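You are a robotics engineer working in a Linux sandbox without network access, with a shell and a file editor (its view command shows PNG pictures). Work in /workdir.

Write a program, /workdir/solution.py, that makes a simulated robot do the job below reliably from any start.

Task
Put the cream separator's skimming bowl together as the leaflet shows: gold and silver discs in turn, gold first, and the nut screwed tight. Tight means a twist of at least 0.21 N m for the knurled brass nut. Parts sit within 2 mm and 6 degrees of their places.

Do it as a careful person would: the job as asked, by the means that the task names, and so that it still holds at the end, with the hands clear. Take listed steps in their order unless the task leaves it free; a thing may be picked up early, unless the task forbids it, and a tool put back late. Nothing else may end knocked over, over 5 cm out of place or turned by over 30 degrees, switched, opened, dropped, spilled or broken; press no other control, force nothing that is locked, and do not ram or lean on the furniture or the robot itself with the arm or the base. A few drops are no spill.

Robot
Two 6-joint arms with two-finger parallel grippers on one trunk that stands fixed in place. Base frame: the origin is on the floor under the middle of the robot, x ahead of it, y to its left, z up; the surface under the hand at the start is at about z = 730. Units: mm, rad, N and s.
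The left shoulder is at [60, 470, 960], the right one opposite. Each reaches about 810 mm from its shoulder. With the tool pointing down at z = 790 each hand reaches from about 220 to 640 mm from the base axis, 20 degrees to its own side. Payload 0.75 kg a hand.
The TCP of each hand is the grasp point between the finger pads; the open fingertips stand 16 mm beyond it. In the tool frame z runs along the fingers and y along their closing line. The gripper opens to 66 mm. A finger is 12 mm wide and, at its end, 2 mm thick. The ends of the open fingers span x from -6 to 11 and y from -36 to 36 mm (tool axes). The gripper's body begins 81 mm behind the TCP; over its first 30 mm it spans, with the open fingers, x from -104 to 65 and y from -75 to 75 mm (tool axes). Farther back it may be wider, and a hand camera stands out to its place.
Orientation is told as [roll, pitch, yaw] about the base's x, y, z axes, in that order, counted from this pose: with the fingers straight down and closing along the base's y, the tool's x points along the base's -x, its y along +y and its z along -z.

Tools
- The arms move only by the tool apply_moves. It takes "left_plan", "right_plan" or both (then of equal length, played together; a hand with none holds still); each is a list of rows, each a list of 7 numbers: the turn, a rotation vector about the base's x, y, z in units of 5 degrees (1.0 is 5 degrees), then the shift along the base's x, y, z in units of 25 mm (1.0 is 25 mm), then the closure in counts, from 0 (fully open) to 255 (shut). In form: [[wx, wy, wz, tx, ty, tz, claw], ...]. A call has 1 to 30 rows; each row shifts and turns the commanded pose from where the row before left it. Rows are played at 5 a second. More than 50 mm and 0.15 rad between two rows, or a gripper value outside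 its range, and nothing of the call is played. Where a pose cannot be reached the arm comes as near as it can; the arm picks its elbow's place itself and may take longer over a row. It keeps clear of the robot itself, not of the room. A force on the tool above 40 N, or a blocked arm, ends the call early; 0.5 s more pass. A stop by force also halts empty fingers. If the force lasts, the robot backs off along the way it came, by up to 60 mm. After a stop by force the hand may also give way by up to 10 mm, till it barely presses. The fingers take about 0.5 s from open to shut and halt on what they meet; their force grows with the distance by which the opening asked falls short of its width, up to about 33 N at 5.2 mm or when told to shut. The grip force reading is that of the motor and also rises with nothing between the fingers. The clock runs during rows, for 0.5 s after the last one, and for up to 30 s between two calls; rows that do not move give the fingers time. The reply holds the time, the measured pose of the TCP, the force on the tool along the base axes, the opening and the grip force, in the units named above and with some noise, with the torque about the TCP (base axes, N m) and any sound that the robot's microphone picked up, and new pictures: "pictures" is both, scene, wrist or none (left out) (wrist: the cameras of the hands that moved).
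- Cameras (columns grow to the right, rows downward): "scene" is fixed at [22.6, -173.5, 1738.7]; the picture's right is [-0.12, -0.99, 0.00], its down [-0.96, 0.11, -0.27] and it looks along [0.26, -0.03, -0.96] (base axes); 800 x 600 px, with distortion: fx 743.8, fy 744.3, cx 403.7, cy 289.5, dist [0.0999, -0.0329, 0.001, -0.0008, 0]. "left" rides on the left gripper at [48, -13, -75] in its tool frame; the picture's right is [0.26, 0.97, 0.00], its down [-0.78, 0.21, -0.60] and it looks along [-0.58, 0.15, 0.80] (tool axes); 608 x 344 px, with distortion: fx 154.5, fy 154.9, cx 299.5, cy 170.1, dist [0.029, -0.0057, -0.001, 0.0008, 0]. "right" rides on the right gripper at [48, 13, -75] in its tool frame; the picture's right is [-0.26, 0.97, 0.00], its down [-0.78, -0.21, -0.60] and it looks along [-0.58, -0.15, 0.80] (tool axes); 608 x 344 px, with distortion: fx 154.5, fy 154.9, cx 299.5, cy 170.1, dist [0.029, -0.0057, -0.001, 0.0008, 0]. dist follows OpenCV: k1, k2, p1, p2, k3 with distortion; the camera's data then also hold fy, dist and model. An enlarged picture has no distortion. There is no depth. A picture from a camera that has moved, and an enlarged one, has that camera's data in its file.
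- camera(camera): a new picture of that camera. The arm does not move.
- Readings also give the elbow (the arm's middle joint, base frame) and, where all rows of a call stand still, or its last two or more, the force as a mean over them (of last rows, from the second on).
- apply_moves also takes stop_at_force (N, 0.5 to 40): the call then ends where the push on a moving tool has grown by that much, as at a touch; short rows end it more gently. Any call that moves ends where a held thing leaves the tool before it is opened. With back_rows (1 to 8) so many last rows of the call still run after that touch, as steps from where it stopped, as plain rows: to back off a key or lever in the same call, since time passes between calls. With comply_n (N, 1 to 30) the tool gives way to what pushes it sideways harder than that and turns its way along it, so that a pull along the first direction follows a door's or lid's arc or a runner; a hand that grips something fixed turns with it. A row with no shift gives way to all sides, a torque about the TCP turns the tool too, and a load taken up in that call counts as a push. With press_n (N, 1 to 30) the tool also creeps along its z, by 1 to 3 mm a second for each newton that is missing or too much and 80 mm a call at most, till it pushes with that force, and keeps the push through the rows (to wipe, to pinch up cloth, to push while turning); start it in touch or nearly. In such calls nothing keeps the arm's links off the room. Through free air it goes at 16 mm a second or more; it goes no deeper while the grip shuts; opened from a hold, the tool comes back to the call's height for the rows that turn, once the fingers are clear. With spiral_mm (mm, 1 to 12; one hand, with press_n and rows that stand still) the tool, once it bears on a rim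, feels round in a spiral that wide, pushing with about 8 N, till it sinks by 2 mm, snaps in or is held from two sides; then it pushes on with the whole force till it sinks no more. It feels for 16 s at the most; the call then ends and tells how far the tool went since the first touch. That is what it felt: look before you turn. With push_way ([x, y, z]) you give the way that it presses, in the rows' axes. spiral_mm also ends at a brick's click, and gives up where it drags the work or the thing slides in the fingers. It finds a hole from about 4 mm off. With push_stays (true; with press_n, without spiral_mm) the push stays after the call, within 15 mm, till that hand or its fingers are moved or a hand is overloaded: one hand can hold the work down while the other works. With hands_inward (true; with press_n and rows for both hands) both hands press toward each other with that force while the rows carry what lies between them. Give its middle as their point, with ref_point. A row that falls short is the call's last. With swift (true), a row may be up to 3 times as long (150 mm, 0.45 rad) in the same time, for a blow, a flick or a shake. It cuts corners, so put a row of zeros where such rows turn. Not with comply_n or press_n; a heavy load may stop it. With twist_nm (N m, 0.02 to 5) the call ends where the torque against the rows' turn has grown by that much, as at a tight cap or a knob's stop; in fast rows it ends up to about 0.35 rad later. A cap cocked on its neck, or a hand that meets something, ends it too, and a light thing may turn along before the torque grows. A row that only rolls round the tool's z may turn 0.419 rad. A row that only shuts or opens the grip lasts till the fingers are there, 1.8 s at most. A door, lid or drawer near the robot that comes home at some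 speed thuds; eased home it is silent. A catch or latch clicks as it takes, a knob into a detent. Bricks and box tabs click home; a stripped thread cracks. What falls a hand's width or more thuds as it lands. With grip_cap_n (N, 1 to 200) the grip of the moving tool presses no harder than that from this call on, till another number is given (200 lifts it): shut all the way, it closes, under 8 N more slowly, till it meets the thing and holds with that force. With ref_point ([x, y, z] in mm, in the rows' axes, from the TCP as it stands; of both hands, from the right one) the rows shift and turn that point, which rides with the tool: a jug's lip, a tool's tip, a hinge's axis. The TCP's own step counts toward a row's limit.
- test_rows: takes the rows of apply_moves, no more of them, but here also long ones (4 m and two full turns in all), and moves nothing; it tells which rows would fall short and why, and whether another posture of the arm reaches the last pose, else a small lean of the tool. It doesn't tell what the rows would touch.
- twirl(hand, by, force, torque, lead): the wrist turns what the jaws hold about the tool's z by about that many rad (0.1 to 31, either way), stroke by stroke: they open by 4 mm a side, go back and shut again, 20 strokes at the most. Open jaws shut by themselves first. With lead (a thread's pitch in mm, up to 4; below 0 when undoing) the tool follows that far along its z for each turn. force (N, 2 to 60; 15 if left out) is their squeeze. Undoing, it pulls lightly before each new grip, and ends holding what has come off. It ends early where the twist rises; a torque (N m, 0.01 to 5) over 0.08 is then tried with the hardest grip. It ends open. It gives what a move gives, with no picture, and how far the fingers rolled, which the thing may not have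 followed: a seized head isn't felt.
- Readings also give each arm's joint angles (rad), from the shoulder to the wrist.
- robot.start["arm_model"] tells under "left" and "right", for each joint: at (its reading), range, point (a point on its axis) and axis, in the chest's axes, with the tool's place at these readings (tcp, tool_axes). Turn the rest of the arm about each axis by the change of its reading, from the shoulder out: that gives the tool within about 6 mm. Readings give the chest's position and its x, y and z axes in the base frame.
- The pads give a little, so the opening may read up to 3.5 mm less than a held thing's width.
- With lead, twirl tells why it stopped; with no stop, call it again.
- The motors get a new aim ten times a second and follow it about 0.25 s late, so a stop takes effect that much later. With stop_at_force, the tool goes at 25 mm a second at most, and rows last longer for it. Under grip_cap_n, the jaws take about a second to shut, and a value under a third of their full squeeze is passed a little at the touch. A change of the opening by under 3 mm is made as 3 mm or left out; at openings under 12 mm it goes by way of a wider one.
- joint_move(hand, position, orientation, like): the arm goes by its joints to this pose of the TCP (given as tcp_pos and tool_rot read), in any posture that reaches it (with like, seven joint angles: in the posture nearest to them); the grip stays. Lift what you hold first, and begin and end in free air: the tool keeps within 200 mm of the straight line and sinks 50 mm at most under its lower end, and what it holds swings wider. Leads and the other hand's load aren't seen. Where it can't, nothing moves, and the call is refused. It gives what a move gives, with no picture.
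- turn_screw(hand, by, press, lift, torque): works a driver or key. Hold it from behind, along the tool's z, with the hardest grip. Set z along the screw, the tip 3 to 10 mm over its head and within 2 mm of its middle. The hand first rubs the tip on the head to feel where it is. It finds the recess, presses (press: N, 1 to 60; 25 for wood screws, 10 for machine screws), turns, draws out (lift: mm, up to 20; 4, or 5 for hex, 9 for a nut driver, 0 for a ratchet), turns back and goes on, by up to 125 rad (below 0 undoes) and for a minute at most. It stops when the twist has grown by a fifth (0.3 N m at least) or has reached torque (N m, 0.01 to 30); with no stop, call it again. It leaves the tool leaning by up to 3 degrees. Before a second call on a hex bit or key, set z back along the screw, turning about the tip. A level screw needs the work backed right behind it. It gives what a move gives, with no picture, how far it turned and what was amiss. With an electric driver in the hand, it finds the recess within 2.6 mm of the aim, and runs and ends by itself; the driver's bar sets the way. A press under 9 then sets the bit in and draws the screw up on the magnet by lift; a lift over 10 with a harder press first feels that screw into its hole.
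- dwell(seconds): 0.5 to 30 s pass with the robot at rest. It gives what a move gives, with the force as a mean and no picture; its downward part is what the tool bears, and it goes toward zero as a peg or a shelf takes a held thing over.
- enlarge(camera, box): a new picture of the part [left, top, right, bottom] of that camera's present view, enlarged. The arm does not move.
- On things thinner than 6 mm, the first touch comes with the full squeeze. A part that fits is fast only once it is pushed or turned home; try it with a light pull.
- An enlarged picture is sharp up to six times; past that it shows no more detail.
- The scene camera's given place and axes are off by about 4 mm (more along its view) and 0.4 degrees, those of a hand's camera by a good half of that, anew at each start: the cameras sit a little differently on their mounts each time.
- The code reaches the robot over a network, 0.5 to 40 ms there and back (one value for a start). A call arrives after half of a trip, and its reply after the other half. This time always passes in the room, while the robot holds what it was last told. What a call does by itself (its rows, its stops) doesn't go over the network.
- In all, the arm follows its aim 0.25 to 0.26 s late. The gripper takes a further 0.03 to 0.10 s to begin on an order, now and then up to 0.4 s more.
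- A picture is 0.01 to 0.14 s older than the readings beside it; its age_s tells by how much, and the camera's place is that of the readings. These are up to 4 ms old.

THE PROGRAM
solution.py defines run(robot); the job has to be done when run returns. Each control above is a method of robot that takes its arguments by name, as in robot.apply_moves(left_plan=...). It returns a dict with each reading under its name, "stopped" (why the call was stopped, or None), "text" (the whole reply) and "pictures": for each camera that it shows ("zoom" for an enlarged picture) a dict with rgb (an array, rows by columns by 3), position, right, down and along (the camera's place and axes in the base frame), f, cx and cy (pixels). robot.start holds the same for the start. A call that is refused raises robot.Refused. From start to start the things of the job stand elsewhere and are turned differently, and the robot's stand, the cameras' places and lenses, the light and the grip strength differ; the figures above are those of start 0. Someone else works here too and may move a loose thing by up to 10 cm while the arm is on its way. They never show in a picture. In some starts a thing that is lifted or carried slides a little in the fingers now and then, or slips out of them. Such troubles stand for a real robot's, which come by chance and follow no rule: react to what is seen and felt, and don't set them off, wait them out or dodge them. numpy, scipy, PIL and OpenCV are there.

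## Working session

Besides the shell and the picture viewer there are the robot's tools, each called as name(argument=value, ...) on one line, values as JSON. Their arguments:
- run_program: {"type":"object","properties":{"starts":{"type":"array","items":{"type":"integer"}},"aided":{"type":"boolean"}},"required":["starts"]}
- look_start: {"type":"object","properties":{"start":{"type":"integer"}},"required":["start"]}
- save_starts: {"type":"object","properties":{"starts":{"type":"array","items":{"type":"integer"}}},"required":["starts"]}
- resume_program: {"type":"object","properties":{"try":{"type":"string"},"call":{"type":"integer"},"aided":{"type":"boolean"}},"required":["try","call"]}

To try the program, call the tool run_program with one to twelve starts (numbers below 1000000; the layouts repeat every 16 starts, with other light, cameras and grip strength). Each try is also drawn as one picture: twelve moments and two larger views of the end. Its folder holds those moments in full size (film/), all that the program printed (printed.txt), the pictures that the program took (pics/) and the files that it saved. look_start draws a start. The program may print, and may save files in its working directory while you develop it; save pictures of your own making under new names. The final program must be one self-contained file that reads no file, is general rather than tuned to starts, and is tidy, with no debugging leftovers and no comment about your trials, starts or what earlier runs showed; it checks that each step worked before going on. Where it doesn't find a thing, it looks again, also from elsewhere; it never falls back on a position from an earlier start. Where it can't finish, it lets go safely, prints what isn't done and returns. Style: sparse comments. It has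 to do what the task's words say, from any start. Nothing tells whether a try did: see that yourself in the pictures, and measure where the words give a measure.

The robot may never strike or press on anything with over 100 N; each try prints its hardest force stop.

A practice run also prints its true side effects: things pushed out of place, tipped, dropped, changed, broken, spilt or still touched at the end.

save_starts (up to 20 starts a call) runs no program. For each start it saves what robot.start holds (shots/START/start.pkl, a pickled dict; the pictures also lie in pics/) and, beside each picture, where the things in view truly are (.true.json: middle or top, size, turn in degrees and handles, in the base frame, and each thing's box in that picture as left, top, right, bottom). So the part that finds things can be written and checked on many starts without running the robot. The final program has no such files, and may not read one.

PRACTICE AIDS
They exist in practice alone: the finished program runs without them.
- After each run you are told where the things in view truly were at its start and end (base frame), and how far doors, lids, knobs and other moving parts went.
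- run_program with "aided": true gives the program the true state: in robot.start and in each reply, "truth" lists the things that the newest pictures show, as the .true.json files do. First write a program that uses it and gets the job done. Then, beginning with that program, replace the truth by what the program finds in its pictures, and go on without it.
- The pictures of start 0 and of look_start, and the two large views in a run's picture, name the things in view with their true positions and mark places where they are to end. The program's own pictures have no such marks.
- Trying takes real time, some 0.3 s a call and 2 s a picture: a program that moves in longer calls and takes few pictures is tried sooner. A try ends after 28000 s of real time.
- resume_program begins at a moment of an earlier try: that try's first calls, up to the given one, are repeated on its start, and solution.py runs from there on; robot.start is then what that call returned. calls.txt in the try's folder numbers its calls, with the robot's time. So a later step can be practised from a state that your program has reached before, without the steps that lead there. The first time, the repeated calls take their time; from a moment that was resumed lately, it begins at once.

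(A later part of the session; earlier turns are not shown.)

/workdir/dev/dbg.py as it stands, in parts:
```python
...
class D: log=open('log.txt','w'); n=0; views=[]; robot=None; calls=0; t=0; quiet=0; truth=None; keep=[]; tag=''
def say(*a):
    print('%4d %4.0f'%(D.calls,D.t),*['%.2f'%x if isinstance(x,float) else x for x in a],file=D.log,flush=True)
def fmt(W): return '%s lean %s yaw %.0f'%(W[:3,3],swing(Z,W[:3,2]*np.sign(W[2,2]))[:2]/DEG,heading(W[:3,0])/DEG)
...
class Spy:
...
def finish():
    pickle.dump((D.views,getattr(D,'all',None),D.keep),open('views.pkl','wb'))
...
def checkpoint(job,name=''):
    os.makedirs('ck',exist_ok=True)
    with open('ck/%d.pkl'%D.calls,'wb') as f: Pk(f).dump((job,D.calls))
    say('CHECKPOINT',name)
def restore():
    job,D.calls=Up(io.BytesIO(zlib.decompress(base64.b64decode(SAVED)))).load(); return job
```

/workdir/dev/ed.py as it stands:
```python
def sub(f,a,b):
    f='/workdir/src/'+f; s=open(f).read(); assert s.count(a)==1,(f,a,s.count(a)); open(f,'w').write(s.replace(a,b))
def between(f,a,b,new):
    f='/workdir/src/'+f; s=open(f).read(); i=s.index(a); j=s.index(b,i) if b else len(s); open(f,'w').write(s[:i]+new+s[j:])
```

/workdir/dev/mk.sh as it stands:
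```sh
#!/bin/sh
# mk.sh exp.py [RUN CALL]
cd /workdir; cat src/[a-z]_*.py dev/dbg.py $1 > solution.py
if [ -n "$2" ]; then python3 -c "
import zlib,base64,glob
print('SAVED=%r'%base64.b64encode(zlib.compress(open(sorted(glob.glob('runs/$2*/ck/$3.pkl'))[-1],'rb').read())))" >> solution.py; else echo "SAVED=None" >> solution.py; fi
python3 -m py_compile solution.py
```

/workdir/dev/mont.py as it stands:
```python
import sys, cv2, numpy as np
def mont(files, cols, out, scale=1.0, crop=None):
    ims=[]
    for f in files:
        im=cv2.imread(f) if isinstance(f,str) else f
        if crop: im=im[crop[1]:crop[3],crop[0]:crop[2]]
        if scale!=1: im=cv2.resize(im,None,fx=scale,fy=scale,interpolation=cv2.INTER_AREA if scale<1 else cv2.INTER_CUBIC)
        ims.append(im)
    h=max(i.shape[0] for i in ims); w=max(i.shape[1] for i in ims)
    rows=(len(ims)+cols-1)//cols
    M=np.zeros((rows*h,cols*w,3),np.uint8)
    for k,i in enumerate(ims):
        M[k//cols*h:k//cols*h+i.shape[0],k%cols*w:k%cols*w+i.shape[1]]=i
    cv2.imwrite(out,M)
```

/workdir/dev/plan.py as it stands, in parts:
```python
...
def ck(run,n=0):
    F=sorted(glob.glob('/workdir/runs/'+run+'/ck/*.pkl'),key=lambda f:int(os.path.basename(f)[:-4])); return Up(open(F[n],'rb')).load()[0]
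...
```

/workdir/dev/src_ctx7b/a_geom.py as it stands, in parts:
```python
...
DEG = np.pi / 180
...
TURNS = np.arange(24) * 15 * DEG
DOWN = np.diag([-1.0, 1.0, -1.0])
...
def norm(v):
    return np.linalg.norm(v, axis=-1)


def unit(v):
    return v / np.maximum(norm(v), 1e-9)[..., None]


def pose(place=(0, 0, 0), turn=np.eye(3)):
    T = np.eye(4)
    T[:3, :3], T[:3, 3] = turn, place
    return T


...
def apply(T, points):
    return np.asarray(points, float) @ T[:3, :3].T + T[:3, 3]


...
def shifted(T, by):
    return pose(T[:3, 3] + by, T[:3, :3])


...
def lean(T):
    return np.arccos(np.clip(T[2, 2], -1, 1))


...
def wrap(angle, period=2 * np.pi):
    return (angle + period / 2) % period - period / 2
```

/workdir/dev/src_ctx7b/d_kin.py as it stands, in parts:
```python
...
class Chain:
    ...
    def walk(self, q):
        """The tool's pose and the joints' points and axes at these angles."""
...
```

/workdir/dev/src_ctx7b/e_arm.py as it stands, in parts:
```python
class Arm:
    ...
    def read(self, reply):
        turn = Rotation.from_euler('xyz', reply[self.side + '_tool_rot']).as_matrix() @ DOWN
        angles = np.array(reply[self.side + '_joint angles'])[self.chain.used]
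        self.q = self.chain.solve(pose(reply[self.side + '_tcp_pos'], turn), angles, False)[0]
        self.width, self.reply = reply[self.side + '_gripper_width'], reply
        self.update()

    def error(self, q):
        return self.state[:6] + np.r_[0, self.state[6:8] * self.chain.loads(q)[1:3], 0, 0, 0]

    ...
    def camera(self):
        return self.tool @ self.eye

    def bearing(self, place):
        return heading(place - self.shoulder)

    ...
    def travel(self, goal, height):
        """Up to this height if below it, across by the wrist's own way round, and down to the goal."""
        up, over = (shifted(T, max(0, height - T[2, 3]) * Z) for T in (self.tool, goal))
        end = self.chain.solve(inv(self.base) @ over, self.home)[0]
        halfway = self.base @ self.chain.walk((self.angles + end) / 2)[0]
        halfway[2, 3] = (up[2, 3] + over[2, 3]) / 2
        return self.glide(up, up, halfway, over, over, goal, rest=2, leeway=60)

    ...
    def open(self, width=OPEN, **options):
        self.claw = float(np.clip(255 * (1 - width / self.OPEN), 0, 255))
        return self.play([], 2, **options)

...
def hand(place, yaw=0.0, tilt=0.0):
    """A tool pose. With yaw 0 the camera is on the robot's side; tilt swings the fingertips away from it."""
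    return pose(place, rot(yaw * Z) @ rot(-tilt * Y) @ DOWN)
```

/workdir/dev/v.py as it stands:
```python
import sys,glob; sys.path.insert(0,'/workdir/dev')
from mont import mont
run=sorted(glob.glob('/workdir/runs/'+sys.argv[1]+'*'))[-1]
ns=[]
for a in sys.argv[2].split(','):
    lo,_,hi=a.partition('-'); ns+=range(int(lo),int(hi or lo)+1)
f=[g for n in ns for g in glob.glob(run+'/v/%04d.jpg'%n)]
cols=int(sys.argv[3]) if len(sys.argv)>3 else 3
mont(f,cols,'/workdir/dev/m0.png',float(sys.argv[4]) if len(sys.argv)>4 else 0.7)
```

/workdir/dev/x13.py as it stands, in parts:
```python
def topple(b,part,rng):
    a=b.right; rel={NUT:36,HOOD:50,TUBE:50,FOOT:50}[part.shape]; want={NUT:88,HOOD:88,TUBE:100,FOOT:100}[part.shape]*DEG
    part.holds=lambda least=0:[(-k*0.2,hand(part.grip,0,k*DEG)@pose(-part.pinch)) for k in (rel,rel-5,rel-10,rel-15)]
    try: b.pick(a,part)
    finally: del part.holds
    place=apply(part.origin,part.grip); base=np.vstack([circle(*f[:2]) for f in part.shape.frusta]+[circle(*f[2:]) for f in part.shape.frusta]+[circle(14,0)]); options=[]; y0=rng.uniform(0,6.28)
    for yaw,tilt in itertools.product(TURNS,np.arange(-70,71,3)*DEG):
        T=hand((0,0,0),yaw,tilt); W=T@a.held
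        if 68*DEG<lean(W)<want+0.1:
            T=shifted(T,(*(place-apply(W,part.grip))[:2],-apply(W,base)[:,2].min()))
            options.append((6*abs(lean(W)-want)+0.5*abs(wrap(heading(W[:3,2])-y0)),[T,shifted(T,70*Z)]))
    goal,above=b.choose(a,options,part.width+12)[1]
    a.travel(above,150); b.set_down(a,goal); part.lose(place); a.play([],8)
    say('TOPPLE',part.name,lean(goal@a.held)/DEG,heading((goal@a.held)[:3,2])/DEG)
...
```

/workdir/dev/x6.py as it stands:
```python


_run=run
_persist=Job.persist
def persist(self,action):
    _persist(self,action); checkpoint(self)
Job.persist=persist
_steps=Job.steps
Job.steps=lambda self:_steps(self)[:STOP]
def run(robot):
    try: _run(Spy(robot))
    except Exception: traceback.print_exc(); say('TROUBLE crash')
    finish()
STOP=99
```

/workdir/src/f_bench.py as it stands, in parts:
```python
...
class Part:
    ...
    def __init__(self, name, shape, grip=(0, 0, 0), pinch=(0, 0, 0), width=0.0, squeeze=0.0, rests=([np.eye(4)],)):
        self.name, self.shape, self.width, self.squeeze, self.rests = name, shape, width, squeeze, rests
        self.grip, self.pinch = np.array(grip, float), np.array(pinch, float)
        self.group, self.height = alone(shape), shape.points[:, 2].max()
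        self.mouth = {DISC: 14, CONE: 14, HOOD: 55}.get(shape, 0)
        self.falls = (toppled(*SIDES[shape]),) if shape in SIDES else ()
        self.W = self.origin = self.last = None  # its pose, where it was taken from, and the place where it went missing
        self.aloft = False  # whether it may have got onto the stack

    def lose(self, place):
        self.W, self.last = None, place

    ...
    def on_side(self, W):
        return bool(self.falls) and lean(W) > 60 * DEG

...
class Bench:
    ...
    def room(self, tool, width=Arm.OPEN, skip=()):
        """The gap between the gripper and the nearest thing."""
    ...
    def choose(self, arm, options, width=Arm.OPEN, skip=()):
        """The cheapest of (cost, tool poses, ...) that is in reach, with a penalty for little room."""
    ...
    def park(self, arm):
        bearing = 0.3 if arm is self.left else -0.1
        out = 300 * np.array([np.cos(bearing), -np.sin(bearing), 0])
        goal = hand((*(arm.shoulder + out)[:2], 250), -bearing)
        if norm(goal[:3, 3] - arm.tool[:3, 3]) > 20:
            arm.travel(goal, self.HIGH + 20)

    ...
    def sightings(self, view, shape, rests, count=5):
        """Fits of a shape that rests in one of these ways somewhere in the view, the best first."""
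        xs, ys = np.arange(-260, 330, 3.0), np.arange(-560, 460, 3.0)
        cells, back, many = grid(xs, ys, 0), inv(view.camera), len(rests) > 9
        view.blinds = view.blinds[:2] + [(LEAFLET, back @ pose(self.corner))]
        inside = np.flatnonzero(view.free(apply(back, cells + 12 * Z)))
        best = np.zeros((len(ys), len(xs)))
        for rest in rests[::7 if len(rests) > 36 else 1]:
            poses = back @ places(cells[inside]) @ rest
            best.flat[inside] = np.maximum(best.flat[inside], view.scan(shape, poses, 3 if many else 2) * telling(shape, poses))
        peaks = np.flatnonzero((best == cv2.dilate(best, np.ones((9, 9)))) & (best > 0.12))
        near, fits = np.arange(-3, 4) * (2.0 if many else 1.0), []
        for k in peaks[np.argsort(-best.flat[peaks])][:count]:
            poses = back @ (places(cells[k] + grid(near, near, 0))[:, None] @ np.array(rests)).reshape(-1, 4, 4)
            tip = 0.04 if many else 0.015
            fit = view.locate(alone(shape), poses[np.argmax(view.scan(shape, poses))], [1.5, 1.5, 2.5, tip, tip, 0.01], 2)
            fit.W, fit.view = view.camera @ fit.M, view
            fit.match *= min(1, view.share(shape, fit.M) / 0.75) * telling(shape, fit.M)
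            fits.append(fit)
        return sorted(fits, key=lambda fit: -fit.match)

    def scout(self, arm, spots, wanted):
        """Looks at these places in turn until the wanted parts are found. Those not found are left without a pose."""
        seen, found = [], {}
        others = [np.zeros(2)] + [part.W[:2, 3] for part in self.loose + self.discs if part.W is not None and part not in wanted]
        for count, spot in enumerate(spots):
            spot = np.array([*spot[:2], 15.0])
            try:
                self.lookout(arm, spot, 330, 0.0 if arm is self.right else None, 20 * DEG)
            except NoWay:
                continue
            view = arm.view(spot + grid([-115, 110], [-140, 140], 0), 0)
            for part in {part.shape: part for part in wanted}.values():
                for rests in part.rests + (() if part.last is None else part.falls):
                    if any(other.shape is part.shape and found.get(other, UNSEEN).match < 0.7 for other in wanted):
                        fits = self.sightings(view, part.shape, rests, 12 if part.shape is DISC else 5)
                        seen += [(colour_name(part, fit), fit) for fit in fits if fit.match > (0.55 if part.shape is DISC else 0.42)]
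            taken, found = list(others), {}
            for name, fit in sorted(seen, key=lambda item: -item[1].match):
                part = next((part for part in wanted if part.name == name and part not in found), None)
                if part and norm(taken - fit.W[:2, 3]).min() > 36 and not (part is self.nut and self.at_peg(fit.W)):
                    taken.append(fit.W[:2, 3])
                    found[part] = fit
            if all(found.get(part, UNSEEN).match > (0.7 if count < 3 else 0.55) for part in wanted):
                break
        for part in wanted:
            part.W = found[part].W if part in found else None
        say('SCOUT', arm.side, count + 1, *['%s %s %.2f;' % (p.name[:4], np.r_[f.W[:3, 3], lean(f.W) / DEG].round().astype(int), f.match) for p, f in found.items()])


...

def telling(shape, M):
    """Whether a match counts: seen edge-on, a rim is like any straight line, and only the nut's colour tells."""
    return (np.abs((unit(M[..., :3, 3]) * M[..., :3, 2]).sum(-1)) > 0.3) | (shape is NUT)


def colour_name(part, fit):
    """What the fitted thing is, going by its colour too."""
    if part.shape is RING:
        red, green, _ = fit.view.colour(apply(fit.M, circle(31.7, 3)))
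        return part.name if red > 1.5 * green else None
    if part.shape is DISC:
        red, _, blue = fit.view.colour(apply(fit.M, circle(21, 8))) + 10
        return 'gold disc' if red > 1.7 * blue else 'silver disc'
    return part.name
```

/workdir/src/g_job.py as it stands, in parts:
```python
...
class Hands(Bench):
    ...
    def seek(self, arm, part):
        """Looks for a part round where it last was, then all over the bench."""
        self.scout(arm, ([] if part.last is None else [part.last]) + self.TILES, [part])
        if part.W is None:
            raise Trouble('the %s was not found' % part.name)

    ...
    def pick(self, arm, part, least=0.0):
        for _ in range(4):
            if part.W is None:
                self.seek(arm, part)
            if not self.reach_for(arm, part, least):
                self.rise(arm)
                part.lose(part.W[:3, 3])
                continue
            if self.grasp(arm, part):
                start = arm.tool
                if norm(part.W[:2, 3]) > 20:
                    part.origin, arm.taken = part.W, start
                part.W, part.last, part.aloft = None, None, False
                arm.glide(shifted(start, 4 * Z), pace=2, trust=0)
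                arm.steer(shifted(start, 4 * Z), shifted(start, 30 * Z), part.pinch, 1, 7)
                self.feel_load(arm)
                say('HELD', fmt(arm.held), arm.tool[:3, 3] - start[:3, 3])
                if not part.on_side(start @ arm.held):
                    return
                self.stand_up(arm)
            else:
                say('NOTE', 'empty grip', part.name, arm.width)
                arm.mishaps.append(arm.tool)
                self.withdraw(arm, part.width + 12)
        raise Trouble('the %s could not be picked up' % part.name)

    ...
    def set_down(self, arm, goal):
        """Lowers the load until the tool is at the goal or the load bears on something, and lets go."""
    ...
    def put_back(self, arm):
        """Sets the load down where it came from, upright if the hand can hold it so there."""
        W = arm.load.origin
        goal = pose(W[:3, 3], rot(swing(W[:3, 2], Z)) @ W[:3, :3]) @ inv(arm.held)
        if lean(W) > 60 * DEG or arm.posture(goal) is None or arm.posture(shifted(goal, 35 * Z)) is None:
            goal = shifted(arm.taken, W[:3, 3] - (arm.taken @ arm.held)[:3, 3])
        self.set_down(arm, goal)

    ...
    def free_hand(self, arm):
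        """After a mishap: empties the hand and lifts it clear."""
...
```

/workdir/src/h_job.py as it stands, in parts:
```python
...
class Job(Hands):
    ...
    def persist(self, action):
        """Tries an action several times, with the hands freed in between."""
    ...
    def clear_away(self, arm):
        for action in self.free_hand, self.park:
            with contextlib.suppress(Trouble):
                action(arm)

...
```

```bash
cd /workdir && python3 - <<'EOF'
import sys; sys.path.insert(0,'dev')
from ed import *
between('f_bench.py',"def telling(shape, M):","def colour_name",'''def telling(M):
    """Whether a match at this pose in the camera's frame counts: seen edge-on, a rim is like any straight line."""
    return np.abs((unit(M[..., :3, 3]) * M[..., :3, 2]).sum(-1)) > 0.3


''')
sub('f_bench.py',"telling(shape, poses)","telling(poses)")
sub('f_bench.py',"telling(shape, fit.M)","telling(fit.M)")
sub('f_bench.py',"    def scout(self, arm, spots, wanted):","    def scout(self, arm, spots, wanted, yaw=0.0):")
sub('f_bench.py',"330, 0.0 if arm is self.right else None, 20 * DEG)","330, yaw if arm is self.right else None, (28 if yaw else 20) * DEG)")
sub('f_bench.py',"""        self.aloft = False  # whether it may have got onto the stack
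""","""        self.aloft = False  # whether it may have got onto the stack
        self.searches = 0  # since it was last in the hand
""")
sub('g_job.py','''        """Looks for a part round where it last was, then all over the bench."""
        self.scout(arm, ([] if part.last is None else [part.last]) + self.TILES, [part])
''','''        """Looks for a part round where it last was, then all over the bench; each time from another side."""
        yaw = (0, 55, -55)[part.searches % 3] * DEG
        part.searches += 1
        self.scout(arm, ([] if part.last is None else [part.last]) + self.TILES, [part], yaw)
''')
sub('g_job.py',"part.W, part.last, part.aloft = None, None, False\n","part.W, part.last, part.aloft, part.searches = None, None, False, 0\n")
EOF
cat > dev/x14.py <<'EOF'


def report(b,tag):
    b.park(b.right); D.robot.camera(camera='scene')
    say('TRUTH',tag,*['%s %s t%s;'%(t['name'][-6:],apply(b.right.base,t['centre']).round().astype(int),t.get('tilt')) for t in D.truth or [] if any(k in t['name'] for k in('nut','hood','tube','foot'))])
def run(robot):
    robot=Spy(robot)
    try:
        b=restore()
        for p in b.loose: p.searches=0
        for p in b.nut,b.hood,b.tube,b.foot:
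            if p.W is not None: continue
            say('STEP',p.name)
            try: b.persist(lambda:b.pick(b.right,p)); say('RECOVERED',p.name); b.put_back(b.right)
            except Trouble as e: say('NOTE',p.name,e); b.free_hand(b.right)
        report(b,'end'); checkpoint(b)
    except Exception: traceback.print_exc()
    finish()
EOF
dev/mk.sh dev/x14.py 050_start7 131
```

```text
(no output)
```

resume_program(try="050_start7", call=131, aided=true)

```text
start 7: the program ran to its end; ended at 872 s after 276 calls; force stops 0; side effects: none; picture: runs/051_start7/film.png
truly, at the start (base frame, mm): bowl foot with spindle middle [453.0, -421.0, 779.0], turned 76.0 degrees; red sealing ring middle [288.0, -257.0, 744.0], turned -82.0 degrees; feed tube middle [254.0, -97.0, 757.0], turned 171.0 degrees; gold cone disc middle [347.0, 84.0, 760.0], turned -86.0 degrees; silver cone disc middle [266.0, -8.0, 760.0], turned -86.0 degrees; gold cone disc middle [255.0, 166.0, 760.0], turned -86.0 degrees; silver cone disc middle [434.0, 90.0, 760.0], turned -86.0 degrees; gold cone disc middle [353.0, -3.0, 760.0], turned -86.0 degrees; silver cone disc middle [342.0, 171.0, 760.0], turned -86.0 degrees; gold cone disc middle [440.0, 3.0, 760.0], turned -86.0 degrees; silver cone disc middle [261.0, 79.0, 760.0], turned -86.0 degrees; gold cone disc middle [429.0, 177.0, 760.0], turned -86.0 degrees; white top cone middle [283.0, -387.0, 743.0], turned -124.0 degrees; bowl hood middle [303.0, -504.0, 763.0], turned -161.0 degrees; knurled brass nut middle [584.0, -417.0, 737.0], turned 54.0 degrees; pegged draining board middle [347.0, 84.0, 750.0], turned -86.0 degrees
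truly, at the end (base frame, mm): bowl foot with spindle middle [499.0, -429.0, 778.0], turned 82.0 degrees; red sealing ring middle [288.0, -257.0, 744.0], turned -82.0 degrees; feed tube middle [257.0, -71.0, 757.0], turned 169.0 degrees; gold cone disc middle [347.0, 84.0, 760.0], turned -86.0 degrees; silver cone disc middle [266.0, -8.0, 760.0], turned -86.0 degrees; gold cone disc middle [255.0, 166.0, 760.0], turned -86.0 degrees; silver cone disc middle [434.0, 90.0, 760.0], turned -86.0 degrees; gold cone disc middle [353.0, -3.0, 760.0], turned -86.0 degrees; silver cone disc middle [342.0, 171.0, 760.0], turned -86.0 degrees; gold cone disc middle [440.0, 3.0, 760.0], turned -86.0 degrees; silver cone disc middle [261.0, 79.0, 760.0], turned -86.0 degrees; gold cone disc middle [429.0, 177.0, 760.0], turned -86.0 degrees; white top cone middle [283.0, -387.0, 743.0], turned -124.0 degrees; bowl hood middle [329.0, -499.0, 763.0], turned 59.0 degrees; knurled brass nut middle [578.0, -424.0, 737.0], turned -16.0 degrees; short end board middle [405.0, 395.0, 769.0], turned -90.0 degrees
Trying again, as the hood was not found.
```

```bash
cd /workdir && grep -E "TRUTH|STEP|SCOUT|STAND|RECOVERED|NOTE|STOP|GRIP" runs/051_start7/log.txt | sed 's/lean //; s/yaw //; s/  */ /g; s/\[ /[/g' | cut -c1-150 | head -40; grep " NUT " runs/051_start7/log.txt | cut -c1-90 | head -9; N=$(grep " NUT " runs/051_start7/log.txt | awk '{print substr($3,2)}' | sed -n '2p;3p;4p;5p;7p;8p' | tr '\n' ',' | sed 's/,$//'); python3 dev/v.py 051_start7 $N 3 0.62
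```

```text
 131 245 STEP nut
 151 314 SCOUT right 10 nut [25 -270 15 90] 0.43;
 170 383 SCOUT right 8 nut [174 -261 14 90] 0.65;
 179 401 GRIP nut 28.60 32.40
 182 404 STAND nut [179.8 -265.3 6.2] [-12.3 21.4] 30 35.00 20.24
 184 410 STAND nut [179.8 -265.3 4.4] [4.4 16.9] -15 40.00 12.36
 198 431 SCOUT right 1 nut [176 -267 0 0] 0.89;
 207 445 GRIP nut 28.40 32.90
 210 448 RECOVERED nut
 216 457 STEP hood
 236 522 SCOUT right 10
 236 522 NOTE Trouble the hood was not found
 252 577 SCOUT right 7 hood [-77 -399 33 92] 0.65;
 261 596 GRIP hood 34.10 32.90
 264 599 STAND hood [-106.1 -343.8 6.3] [-2.9 -10.4] -15 50.00 16.62
 278 622 SCOUT right 1 hood [-108 -348 -1 0] 0.71;
 287 636 GRIP hood 34.10 32.40
 290 639 RECOVERED hood
 296 647 STEP feed tube
 304 670 SCOUT right 4 feed [-157 42 28 109] 0.67;
 314 689 GRIP feed tube 18.70 22.40
 317 692 STAND feed tube [-145.9 74.5 11.9] [-24.3 -6.1] 105 55.00 12.85
 331 718 SCOUT right 1 feed [-150 90 1 1] 0.85;
 341 735 GRIP feed tube 19.10 22.50
 344 738 RECOVERED feed tube
 350 747 STEP foot
 360 792 SCOUT right 5 foot [10 -267 38 109] 0.63;
 369 811 GRIP foot 10.80 33.50
 372 814 STAND foot [57.7 -266. 11.5] [10.3 38.2] -15 55.00 18.99
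 387 839 SCOUT right 1 foot [63 -269 0 0] 0.83;
 396 858 GRIP foot 10.80 33.00
 399 861 RECOVERED foot
 407 872 TRUTH end pindle [96 -281 48] t27; d tube [-137 83 27] t0; l hood [-75 -347 33] t0; ss nut [175 -278 7] t0;
 153  323   v1 NUT m 0.19 n 107 [  22.6 -279.6   14.3] lean [-31.9 -83.7] yaw 160 d [-2.8 
 172  392   v2 NUT m 0.64 n 107 [ 176.9 -259.1   16.5] lean [77.6 45. ] yaw -60 d [2.6 1.7
 174  395   v3 NUT m 0.69 n 106 [ 176.1 -259.    16. ] lean [77.5 44.9] yaw -60 d [-0.8  0
 176  397   v4 NUT m 0.80 n 107 [ 176.  -258.8   16. ] lean [77.4 45.2] yaw -60 d [-0.   0
 182  404   v5 NUT m 0.81 n 35 [ 177.9 -264.3   38.4] lean [25.7 16. ] yaw 120 d [-0.1  0.
 184  410   v6 NUT m 0.64 n 34 [ 189.8 -262.6   99. ] lean [ 19.4 -31.2] yaw -150 d [0.  0
 184  410   v7 NUT m 0.87 n 85 [ 195.1 -259.3   96. ] lean [ 20.2 -33. ] yaw -150 d [-0.2 
 184  410   v8 NUT m 0.74 n 85 [ 185.7 -265.2  100.3] lean [ 20.3 -32.9] yaw -150 d [ 0.1 
 184  410   v9 NUT m 0.75 n 87 [ 193.2 -260.9   97. ] lean [ 17.2 -34.3] yaw -151 d [ 0.5 
```

View /workdir/dev/m0.png

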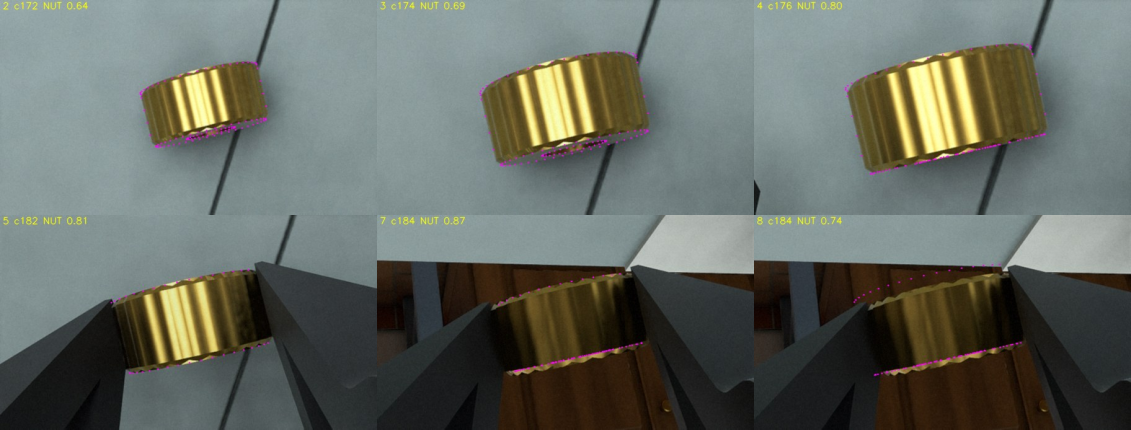

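```bash
cd /workdir && python3 - <<'EOF'
import sys; sys.path.insert(0,'dev')
from ed import *
between('g_job.py',"        for _ in range(2):\n            options.clear()","        self.set_down(arm, goal)\n        part.lose(place)","""        for yaw, tilt in itertools.product(TURNS, np.arange(-70, 71, 5) * DEG):
            T = hand((0, 0, 0), yaw, tilt)
            W = T @ arm.held
            if lean(W) < 55 * DEG:
                T = shifted(T, (*(place - W[:3, 3])[:2], -apply(W, base)[:, 2].min()))
                options.append((10 * lean(W) + 0.3 * wrap(yaw - arm.bearing(place)) ** 2, [T, shifted(T, 70 * Z)]))
        goal, above = self.choose(arm, options, part.width + 12)[1]
        say('STAND', part.name, fmt(goal @ arm.held), np.arccos(-goal[2, 2]) / DEG, self.room(goal, part.width + 12))
        arm.travel(above, self.HIGH - 15)
""")
EOF
python3 - <<'EOF'
s=open('/workdir/dev/x13.py').read()
t=s[:s.index('def run(robot)')].replace("part.lose(place); a.play","D.lying=part.W; part.lose(place); a.play")
t+='''_screw=Job.screw_nut
def screw(b):
    if not D.tag:
        D.tag='x'; checkpoint(b); topple(b,b.nut,np.random.default_rng(1)); report(b,'toppled'); top=D.lying[:3,2]
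        for k in range(4):
            try: b.seek(b.right,b.nut)
            except Trouble: continue
            if b.nut.on_side(b.nut.W) and norm((b.nut.W-D.lying)[:2,3])<60: break
        if b.nut.W[:3,2]@top>0: b.nut.W=b.nut.W@pose(14*Z,DOWN)
        b.pick(b.right,b.nut); b.put_back(b.right); report(b,'flipped')
    _screw(b); report(b,'end')
Job.screw_nut=screw
'''+open('/workdir/dev/x6.py').read()
open('/workdir/dev/x15.py','w').write(t)
EOF
dev/mk.sh dev/x15.py
```

```text
(no output)
```

run_program(starts=[58], aided=true)

```text
start 58: the program ran to its end; ended at 1231 s after 820 calls; force stops 1, the hardest at 44 N; side effects: none; picture: runs/052_start58/film.png
truly, at the start (base frame, mm): bowl foot with spindle middle [553.0, -266.0, 787.0], turned -113.0 degrees; red sealing ring middle [409.0, -286.0, 744.0], turned -114.0 degrees; feed tube middle [570.0, -428.0, 757.0], turned 3.0 degrees; gold cone disc middle [465.0, 87.0, 760.0], turned -98.0 degrees; silver cone disc middle [368.0, 12.0, 760.0], turned -98.0 degrees; gold cone disc middle [391.0, 184.0, 760.0], turned -98.0 degrees; silver cone disc middle [552.0, 75.0, 760.0], turned -98.0 degrees; gold cone disc middle [454.0, 0.0, 760.0], turned -98.0 degrees; silver cone disc middle [477.0, 173.0, 760.0], turned -98.0 degrees; gold cone disc middle [540.0, -11.0, 760.0], turned -98.0 degrees; silver cone disc middle [379.0, 98.0, 760.0], turned -98.0 degrees; gold cone disc middle [563.0, 161.0, 760.0], turned -98.0 degrees; white top cone middle [395.0, -116.0, 743.0], turned -29.0 degrees; bowl hood middle [483.0, -502.0, 763.0], turned -104.0 degrees; knurled brass nut middle [361.0, -410.0, 737.0], turned 177.0 degrees; pegged seal rest middle [409.0,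 -286.0, 739.0], turned -114.0 degrees
truly, at the end (base frame, mm): bowl foot with spindle middle [505.0, -160.0, 793.0], turned -92.0 degrees; red sealing ring middle [505.0, -160.0, 763.0], turned -124.0 degrees; feed tube middle [505.0, -160.0, 796.0], turned 37.0 degrees; gold cone disc middle [505.0, -159.0, 791.0], turned -144.0 degrees; silver cone disc middle [506.0, -160.0, 782.0], turned -131.0 degrees; gold cone disc middle [506.0, -160.0, 796.0], turned -129.0 degrees; silver cone disc middle [505.0, -159.0, 799.0], turned -150.0 degrees; gold cone disc middle [505.0, -160.0, 779.0], turned -114.0 degrees; silver cone disc middle [505.0, -160.0, 793.0], turned -99.0 degrees; silver cone disc middle [505.0, -160.0, 788.0], turned -131.0 degrees; gold cone disc middle [505.0, -159.0, 802.0], turned -157.0 degrees; white top cone middle [506.0, -160.0, 811.0], turned -90.0 degrees; bowl hood middle [505.0, -160.0, 798.0], turned -81.0 degrees; knurled brass nut middle [505.0, -160.0, 839.0], turned -175.0 degrees; carved flower block middle [390.0, 365.0, 741.0], turned -90.0 degrees; short end board middle [505.0, 395.0, 769.0], turned -90.0 degrees
Trying again, as the right arm is stopped (stopped in row 2 (right hand): the held thing left the tool; the commanded pose is now the measured one).
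Trying again, as the right arm is stopped (stopped in row 2 (right hand): the force on the tool passed its limit at 44 N (the readings are from after the stop); the commanded pose is now the measured one).
The nut takes a twist of 0.31 N m.
The bowl is assembled and the nut is tight.
```

```bash
cd /workdir; grep -E "TOPPLE|TRUTH|STAND|NOTE|STOP|TW tighten" runs/052_start58/log.txt | sed 's/lean //; s/yaw //; s/  */ /g; s/\[ /[/g' | cut -c1-175 | head -24
```

```text
 79 166 NOTE held up foot 6.35 [1.8 1.3 25.3] [0.4 -0.4] 90 [-1.2, 0.3, 13.4]
 87 175 NOTE held up foot 6.17 [0.8 1.2 25.2] [0.1 0.1] 90 [-2.6, -3.2, 12.8]
 361 515 NOTE held up gold disc 3.86 [-50.2 160.7 26. ] [-0.6 -0.1] -45 [-0.7, 1.5, 2.9]
 581 798 STOP apply_moves stopped in row 2 (right hand): the held thing left the tool; the commanded pose is now the measured one
 581 798 NOTE astray [0.82, 0.73, 1.47, 0.01, 0.9, 0.05] [0.81, 0.74, 1.48, 0.02, 0.9, 0.04] [-108.6 45.1 31.1] [0.1 0. ] -135
 581 798 NOTE Stopped the right arm is stopped (stopped in row 2 (right hand): the held thing left the tool; the commanded pose is now the measured one)
 653 891 STOP apply_moves stopped in row 2 (right hand): the force on the tool passed its limit at 44 N (the readings are from after the stop); the commanded pose is now the m
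 653 891 NOTE astray [-0.13, 0.48, 2.6, 2.18, 0.58, -3.05] [-0.16, 0.44, 2.61, 2.12, 0.58, -3.0] [-150.1 -256.6 19. ] [26.1 -26.5] -137
 653 891 NOTE Stopped the right arm is stopped (stopped in row 2 (right hand): the force on the tool passed its limit at 44 N (the readings are from after the stop); the comma
 777 1172 STOP apply_moves stopped in row 25 (right hand): the torque grew by the amount asked; the commanded pose is now the measured one
 777 1172 NOTE astray [0.62, 0.77, 1.06, 0.0, 1.27, 1.45] [0.62, 0.75, 1.11, -0.02, 1.24, 1.29] [-0.2 -0.4 121.9] [-1. -1.5] 143
 790 1191 TW tighten 0.13 0.01
 791 1192 STOP apply_moves stopped in row 3 (right hand): the torque grew by the amount asked; the commanded pose is now the measured one
 791 1192 NOTE astray [0.62, 0.75, 1.1, -0.02, 1.24, -1.03] [0.63, 0.76, 1.11, -0.03, 1.25, -1.86] [-0.8 0.6 121.2] [-1.5 -1.6] -36
 812 1218 TW tighten 0.31 0.01
 818 1229 TRUTH end pindle [4 3 64] t0; d tube [4 3 67] t0; l hood [4 3 69] t0; ss nut [4 3 110] t0;
```

```bash
cd /workdir && f(){ awk -v a=$1 -v b=$2 '$1>=a && $1<=b' runs/052_start58/log.txt | grep -v "TEXT\|astray" | sed 's/lean //; s/yaw //; s/  */ /g; s/\[ /[/g' | cut -c1-125; }; f 568 604; echo ...; f 640 675 | head -30
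```

```text
 568 782 END 0.16 gold disc [-0.2 -0.2 69.3] [0. 0.1] 30 [0.0, 0.0, 0.6]
 572 785 v181 HOLDER m 0.86 n 117 [0.1 -0.2 1.1] [0. -0.7] 0 d [0.1 -0.2 1.1]
 572 785 v182 DISC m 0.80 n 121 [-0. 0.1 67.2] [0.2 -0.4] -0 d [0.3 0.1 2.1]
 572 785 SEATED gold disc 65.10 0.80 [-0. 0.1 67.2] [0.2 -0.4] -0
 572 785 CHECKPOINT 
 572 785 STEP top cone
 574 788 v183 CONE m 0.97 n 173 [-110.3 43.8 1.3] [0.2 -0.2] 45 d [-0.3 -0.6 0.4]
 576 791 v184 CONE m 0.95 n 173 [-110.5 44. 1.4] [0.2 -0.3] 45 d [-0.1 0.2 0.1]
 578 792 v185 CONE m 0.93 n 170 [-110.5 44. 1.5] [0.3 -0.3] 45 d [0.1 0.1 0. ]
 580 795 AT top cone [-1. 0.5 -1.3]
 581 798 STOP apply_moves stopped in row 2 (right hand): the held thing left the tool; the commanded pose is now the measured
 581 798 NOTE Stopped the right arm is stopped (stopped in row 2 (right hand): the held thing left the tool; the commanded po
 588 808 v186 CONE m 0.97 n 173 [-109.5 43. 1.5] [0.3 -0. ] 90 d [1.2 -0.9 0. ]
 590 810 v187 CONE m 0.95 n 173 [-109.4 43.3 1.3] [0.4 -0.1] 90 d [0.1 0.4 -0.2]
 592 812 v188 CONE m 0.94 n 169 [-109.4 43.1 1.3] [0.4 -0.1] 90 d [0.1 -0.1 0. ]
 594 814 AT top cone [-0.2 -0.5 -0.2]
 595 818 GRIP top cone 24.50 6.40
 598 821 v189 CONE m 0.75 n 117 [-112.2 39.5 45.1] [-0.4 1.2] -90 d [-0.1 0.2 -0.7]
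 598 821 HELD [1.2 0.2 30.5] [-0.6 -0.6] -180 [-1.4 -2.2 26. ]
 600 825 v190 CONE m 0.75 n 118 [0.2 -1.1 170.3] [-0.8 -0.8] -150 d [0.1 -0. -0.1]
 602 827 v191 CONE m 0.72 n 118 [-1.8 0.7 146.6] [-0.9 0.1] -151 d [-0. -0. 0.1]
 603 827 v192 RING+TUBE+DISC m 0.63 n 386 [-0.1 0.6 0. ] [0.1 0.1] 0 d [0.2 0.5 0. ]
...
 643 877 v202 HOLDER m 0.89 n 84 [-0.2 -0.2 -0.3] [-0.1 -0.3] 0 d [-0.2 -0.2 -0.3]
 643 877 v203 HOOD m 0.82 n 183 [0.1 0.9 35.6] [0.1 -0.3] -0 d [0.1 0.5 0.6]
 643 877 SEATED hood 35.00 0.82 [0.1 0.9 35.6] [0.1 -0.3] -0
 643 877 CHECKPOINT 
 643 877 STEP nut
 643 877 CHECKPOINT 
 645 882 v204 NUT m 0.80 n 106 [-143.7 -249.3 -0.8] [0. -0.] 45 d [-0.6 0.9 -0.1]
 647 885 v205 NUT m 0.82 n 107 [-144.3 -249.8 0.2] [-0.1 0.1] 45 d [-0.6 -0.5 0.9]
 649 887 v206 NUT m 0.87 n 106 [-144.6 -249.8 0.3] [-0. 0.1] 45 d [-0.3 0. 0.1]
 653 891 STOP apply_moves stopped in row 2 (right hand): the force on the tool passed its limit at 44 N (the readings are fro
 653 891 NOTE Stopped the right arm is stopped (stopped in row 2 (right hand): the force on the tool passed its limit at 44 N
 659 899 v207 NUT m 0.79 n 104 [-143.7 -250. -0.2] [0. 0.1] 15 d [0.9 -0.2 -0.4]
 661 902 v208 NUT m 0.81 n 103 [-143.9 -249.9 0.1] [0.1 -0. ] 15 d [-0.1 0.2 0.3]
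 663 904 v209 NUT m 0.82 n 103 [-144.2 -250. 0.2] [0.1 -0.2] 15 d [-0.4 -0.1 0.1]
 665 906 AT nut [-0.2 -1. -0.7]
 666 908 GRIP nut 28.30 32.50
 669 910 v210 NUT m 0.86 n 91 [-144.8 -249.2 37. ] [-0.1 -0.9] -165 d [-0. -0.2 0.2]
 669 910 HELD [-0.5 -0.1 18.1] [-0.2 -0.3] 180 [-0. 0.8 30.4]
 671 915 v211 NUT m 0.84 n 91 [-2.8 0. 145.1] [-1.1 0.7] -151 d [0.1 0. -0.2]
 673 916 v212 NUT m 0.87 n 91 [1.8 -0.9 144.8] [-0.3 0.2] -150 d [0. -0. -0.]
 674 916 v213 DISC+CONE+HOOD m 0.73 n 221 [-0.2 0.2 0.4] [-0.4 0. ] -0 d [-0.3 -0.1 0.4]
```

```bash
cd /workdir/dev && cat > t1.py <<'EOF'
from plan import *
b=ck('052_start58',-2); a=b.right; q=np.array([-0.16,0.44,2.61,2.12,0.58,-3.0]); T=a.base@a.chain.walk(q+a.error(q))[0]
print(T.round(2)); print('room',b.room(T,66,[b.nut])); P=apply(T,b.BODY[:,:3]); print((P[:,2]-b.BODY[:,3]).round()); print(apply(a.base,a.chain.walk(q)[1]).round())
EOF
python3 t1.py; cd ..; python3 - <<'EOF'
s=open('/workdir/dev/x15.py').read()
s=s[:s.index('_run=run')].replace("D.tag='x'; checkpoint(b); topple","D.tag='x'; a=b.right; b.pick(a,b.nut); b.nut.origin=shifted(b.nut.origin,b.hood.origin[:3,3]*[1,1,0]-b.nut.origin[:3,3]*[1,1,0]+[0,30,0]); b.put_back(a); topple")
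s+='''
def run(robot):
    robot=Spy(robot)
    try: b=restore(); b.persist(b.screw_nut); b.clear_away(b.right)
    except Exception: traceback.print_exc()
    finish()
'''
open('/workdir/dev/x16.py','w').write(s)
EOF
dev/mk.sh dev/x16.py 052_start58 643
```

```text
[[  -0.58   -0.69    0.43 -148.42]
 [  -0.55    0.72    0.42 -256.74]
 [  -0.61    0.01   -0.8    19.4 ]
 [   0.      0.      0.      1.  ]]
room 11.629971769792675
[ 71.  70.  67.  67.  29.  29.  25.  25.  22. 108. 117.  99. 146.]
[[-440. -309.  182.]
 [-440. -309.  231.]
 [-260. -338.  477.]
 [-242. -340.  277.]
 [-233. -342.  178.]
 [-188. -299.   93.]]
```

resume_program(try="052_start58", call=643, aided=true)

```text
start 58: the program ran to its end; ended at 1363 s after 254 calls; force stops 0; side effects: none; picture: runs/053_start58/film.png
truly, at the start (base frame, mm): bowl foot with spindle middle [553.0, -266.0, 787.0], turned -113.0 degrees; red sealing ring middle [409.0, -286.0, 744.0], turned -114.0 degrees; feed tube middle [570.0, -428.0, 757.0], turned 3.0 degrees; gold cone disc middle [465.0, 87.0, 760.0], turned -98.0 degrees; silver cone disc middle [368.0, 12.0, 760.0], turned -98.0 degrees; gold cone disc middle [391.0, 184.0, 760.0], turned -98.0 degrees; silver cone disc middle [552.0, 75.0, 760.0], turned -98.0 degrees; gold cone disc middle [454.0, 0.0, 760.0], turned -98.0 degrees; silver cone disc middle [477.0, 173.0, 760.0], turned -98.0 degrees; gold cone disc middle [540.0, -11.0, 760.0], turned -98.0 degrees; silver cone disc middle [379.0, 98.0, 760.0], turned -98.0 degrees; gold cone disc middle [563.0, 161.0, 760.0], turned -98.0 degrees; white top cone middle [395.0, -116.0, 743.0], turned -29.0 degrees; bowl hood middle [483.0, -502.0, 763.0], turned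 -104.0 degrees; knurled brass nut middle [361.0, -410.0, 737.0], turned 177.0 degrees; pegged seal rest middle [409.0, -286.0, 739.0], turned -114.0 degrees
truly, at the end (base frame, mm): bowl foot with spindle middle [505.0, -160.0, 793.0], turned -91.0 degrees; red sealing ring middle [505.0, -160.0, 763.0], turned -123.0 degrees; feed tube middle [505.0, -160.0, 796.0], turned 37.0 degrees; gold cone disc middle [505.0, -160.0, 791.0], turned -144.0 degrees; silver cone disc middle [505.0, -160.0, 782.0], turned -131.0 degrees; gold cone disc middle [505.0, -160.0, 796.0], turned -130.0 degrees; silver cone disc middle [505.0, -160.0, 799.0], turned -150.0 degrees; gold cone disc middle [505.0, -161.0, 779.0], turned -115.0 degrees; silver cone disc middle [505.0, -160.0, 793.0], turned -100.0 degrees; silver cone disc middle [505.0, -160.0, 788.0], turned -131.0 degrees; gold cone disc middle [505.0, -160.0, 802.0], turned -157.0 degrees; white top cone middle [505.0, -160.0, 811.0], turned -91.0 degrees; bowl hood middle [504.0, -160.0, 798.0], turned -80.0 degrees; knurled brass nut middle [505.0, -160.0, 839.0], turned -159.0 degrees; carved flower block middle [390.0, 365.0, 741.0], turned -90.0 degrees; short end board middle [505.0, 395.0, 769.0], turned -90.0 degrees
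The nut takes a twist of 0.31 N m.
```

```bash
cd /workdir && cat dev/final.sh && grep -nE "TOPPLE|TRUTH|STAND" runs/053_start58/log.txt | cut -c1-260 | head -30; ls src; wc -l src/*.py
```

```text
#!/bin/sh
cd /workdir; cat src/[a-z]_*.py | grep -v '^ *say(' | python3 -c "
import sys,re
s=sys.stdin.read()
s=re.sub(r'\n+(?=(class |def |# -{20}))','\n\n\n',s)
s=re.sub(r'(# -{20,} [a-z ]+)\n\n\n',r'\1\n\n',s)
sys.stdout.write(s.rstrip()+'\n')" > solution.py; python3 -m py_compile solution.py
15: 693  951 TOPPLE nut 68.20 -165.22
16: 696  959 TRUTH toppled pindle [ 4  3 64] t0; d tube [ 4  4 67] t0; l hood [ 4  4 69] t0; ss nut [ -19 -311   15] t90;
25: 711  980 STAND nut [ -25.3 -313.8    7.4] lean [-7.6 29. ] yaw 15 35.00 18.88
37: 756 1057 TRUTH flipped pindle [ 4  3 64] t0; d tube [ 4  4 67] t0; l hood [ 4  4 69] t0; ss nut [ -13 -312    8] t180;
92: 896 1362 TRUTH end pindle [ 4  3 64] t0; d tube [ 4  3 67] t0; l hood [ 3  3 69] t0; ss nut [  4   3 110] t180;
a_geom.py
b_shapes.py
c_view.py
d_kin.py
e_arm.py
f_bench.py
g_job.py
h_job.py
i_run.py
  113 src/a_geom.py
  135 src/b_shapes.py
  188 src/c_view.py
   63 src/d_kin.py
  236 src/e_arm.py
  290 src/f_bench.py
  342 src/g_job.py
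  327 src/h_job.py
   15 src/i_run.py
 1709 total
```

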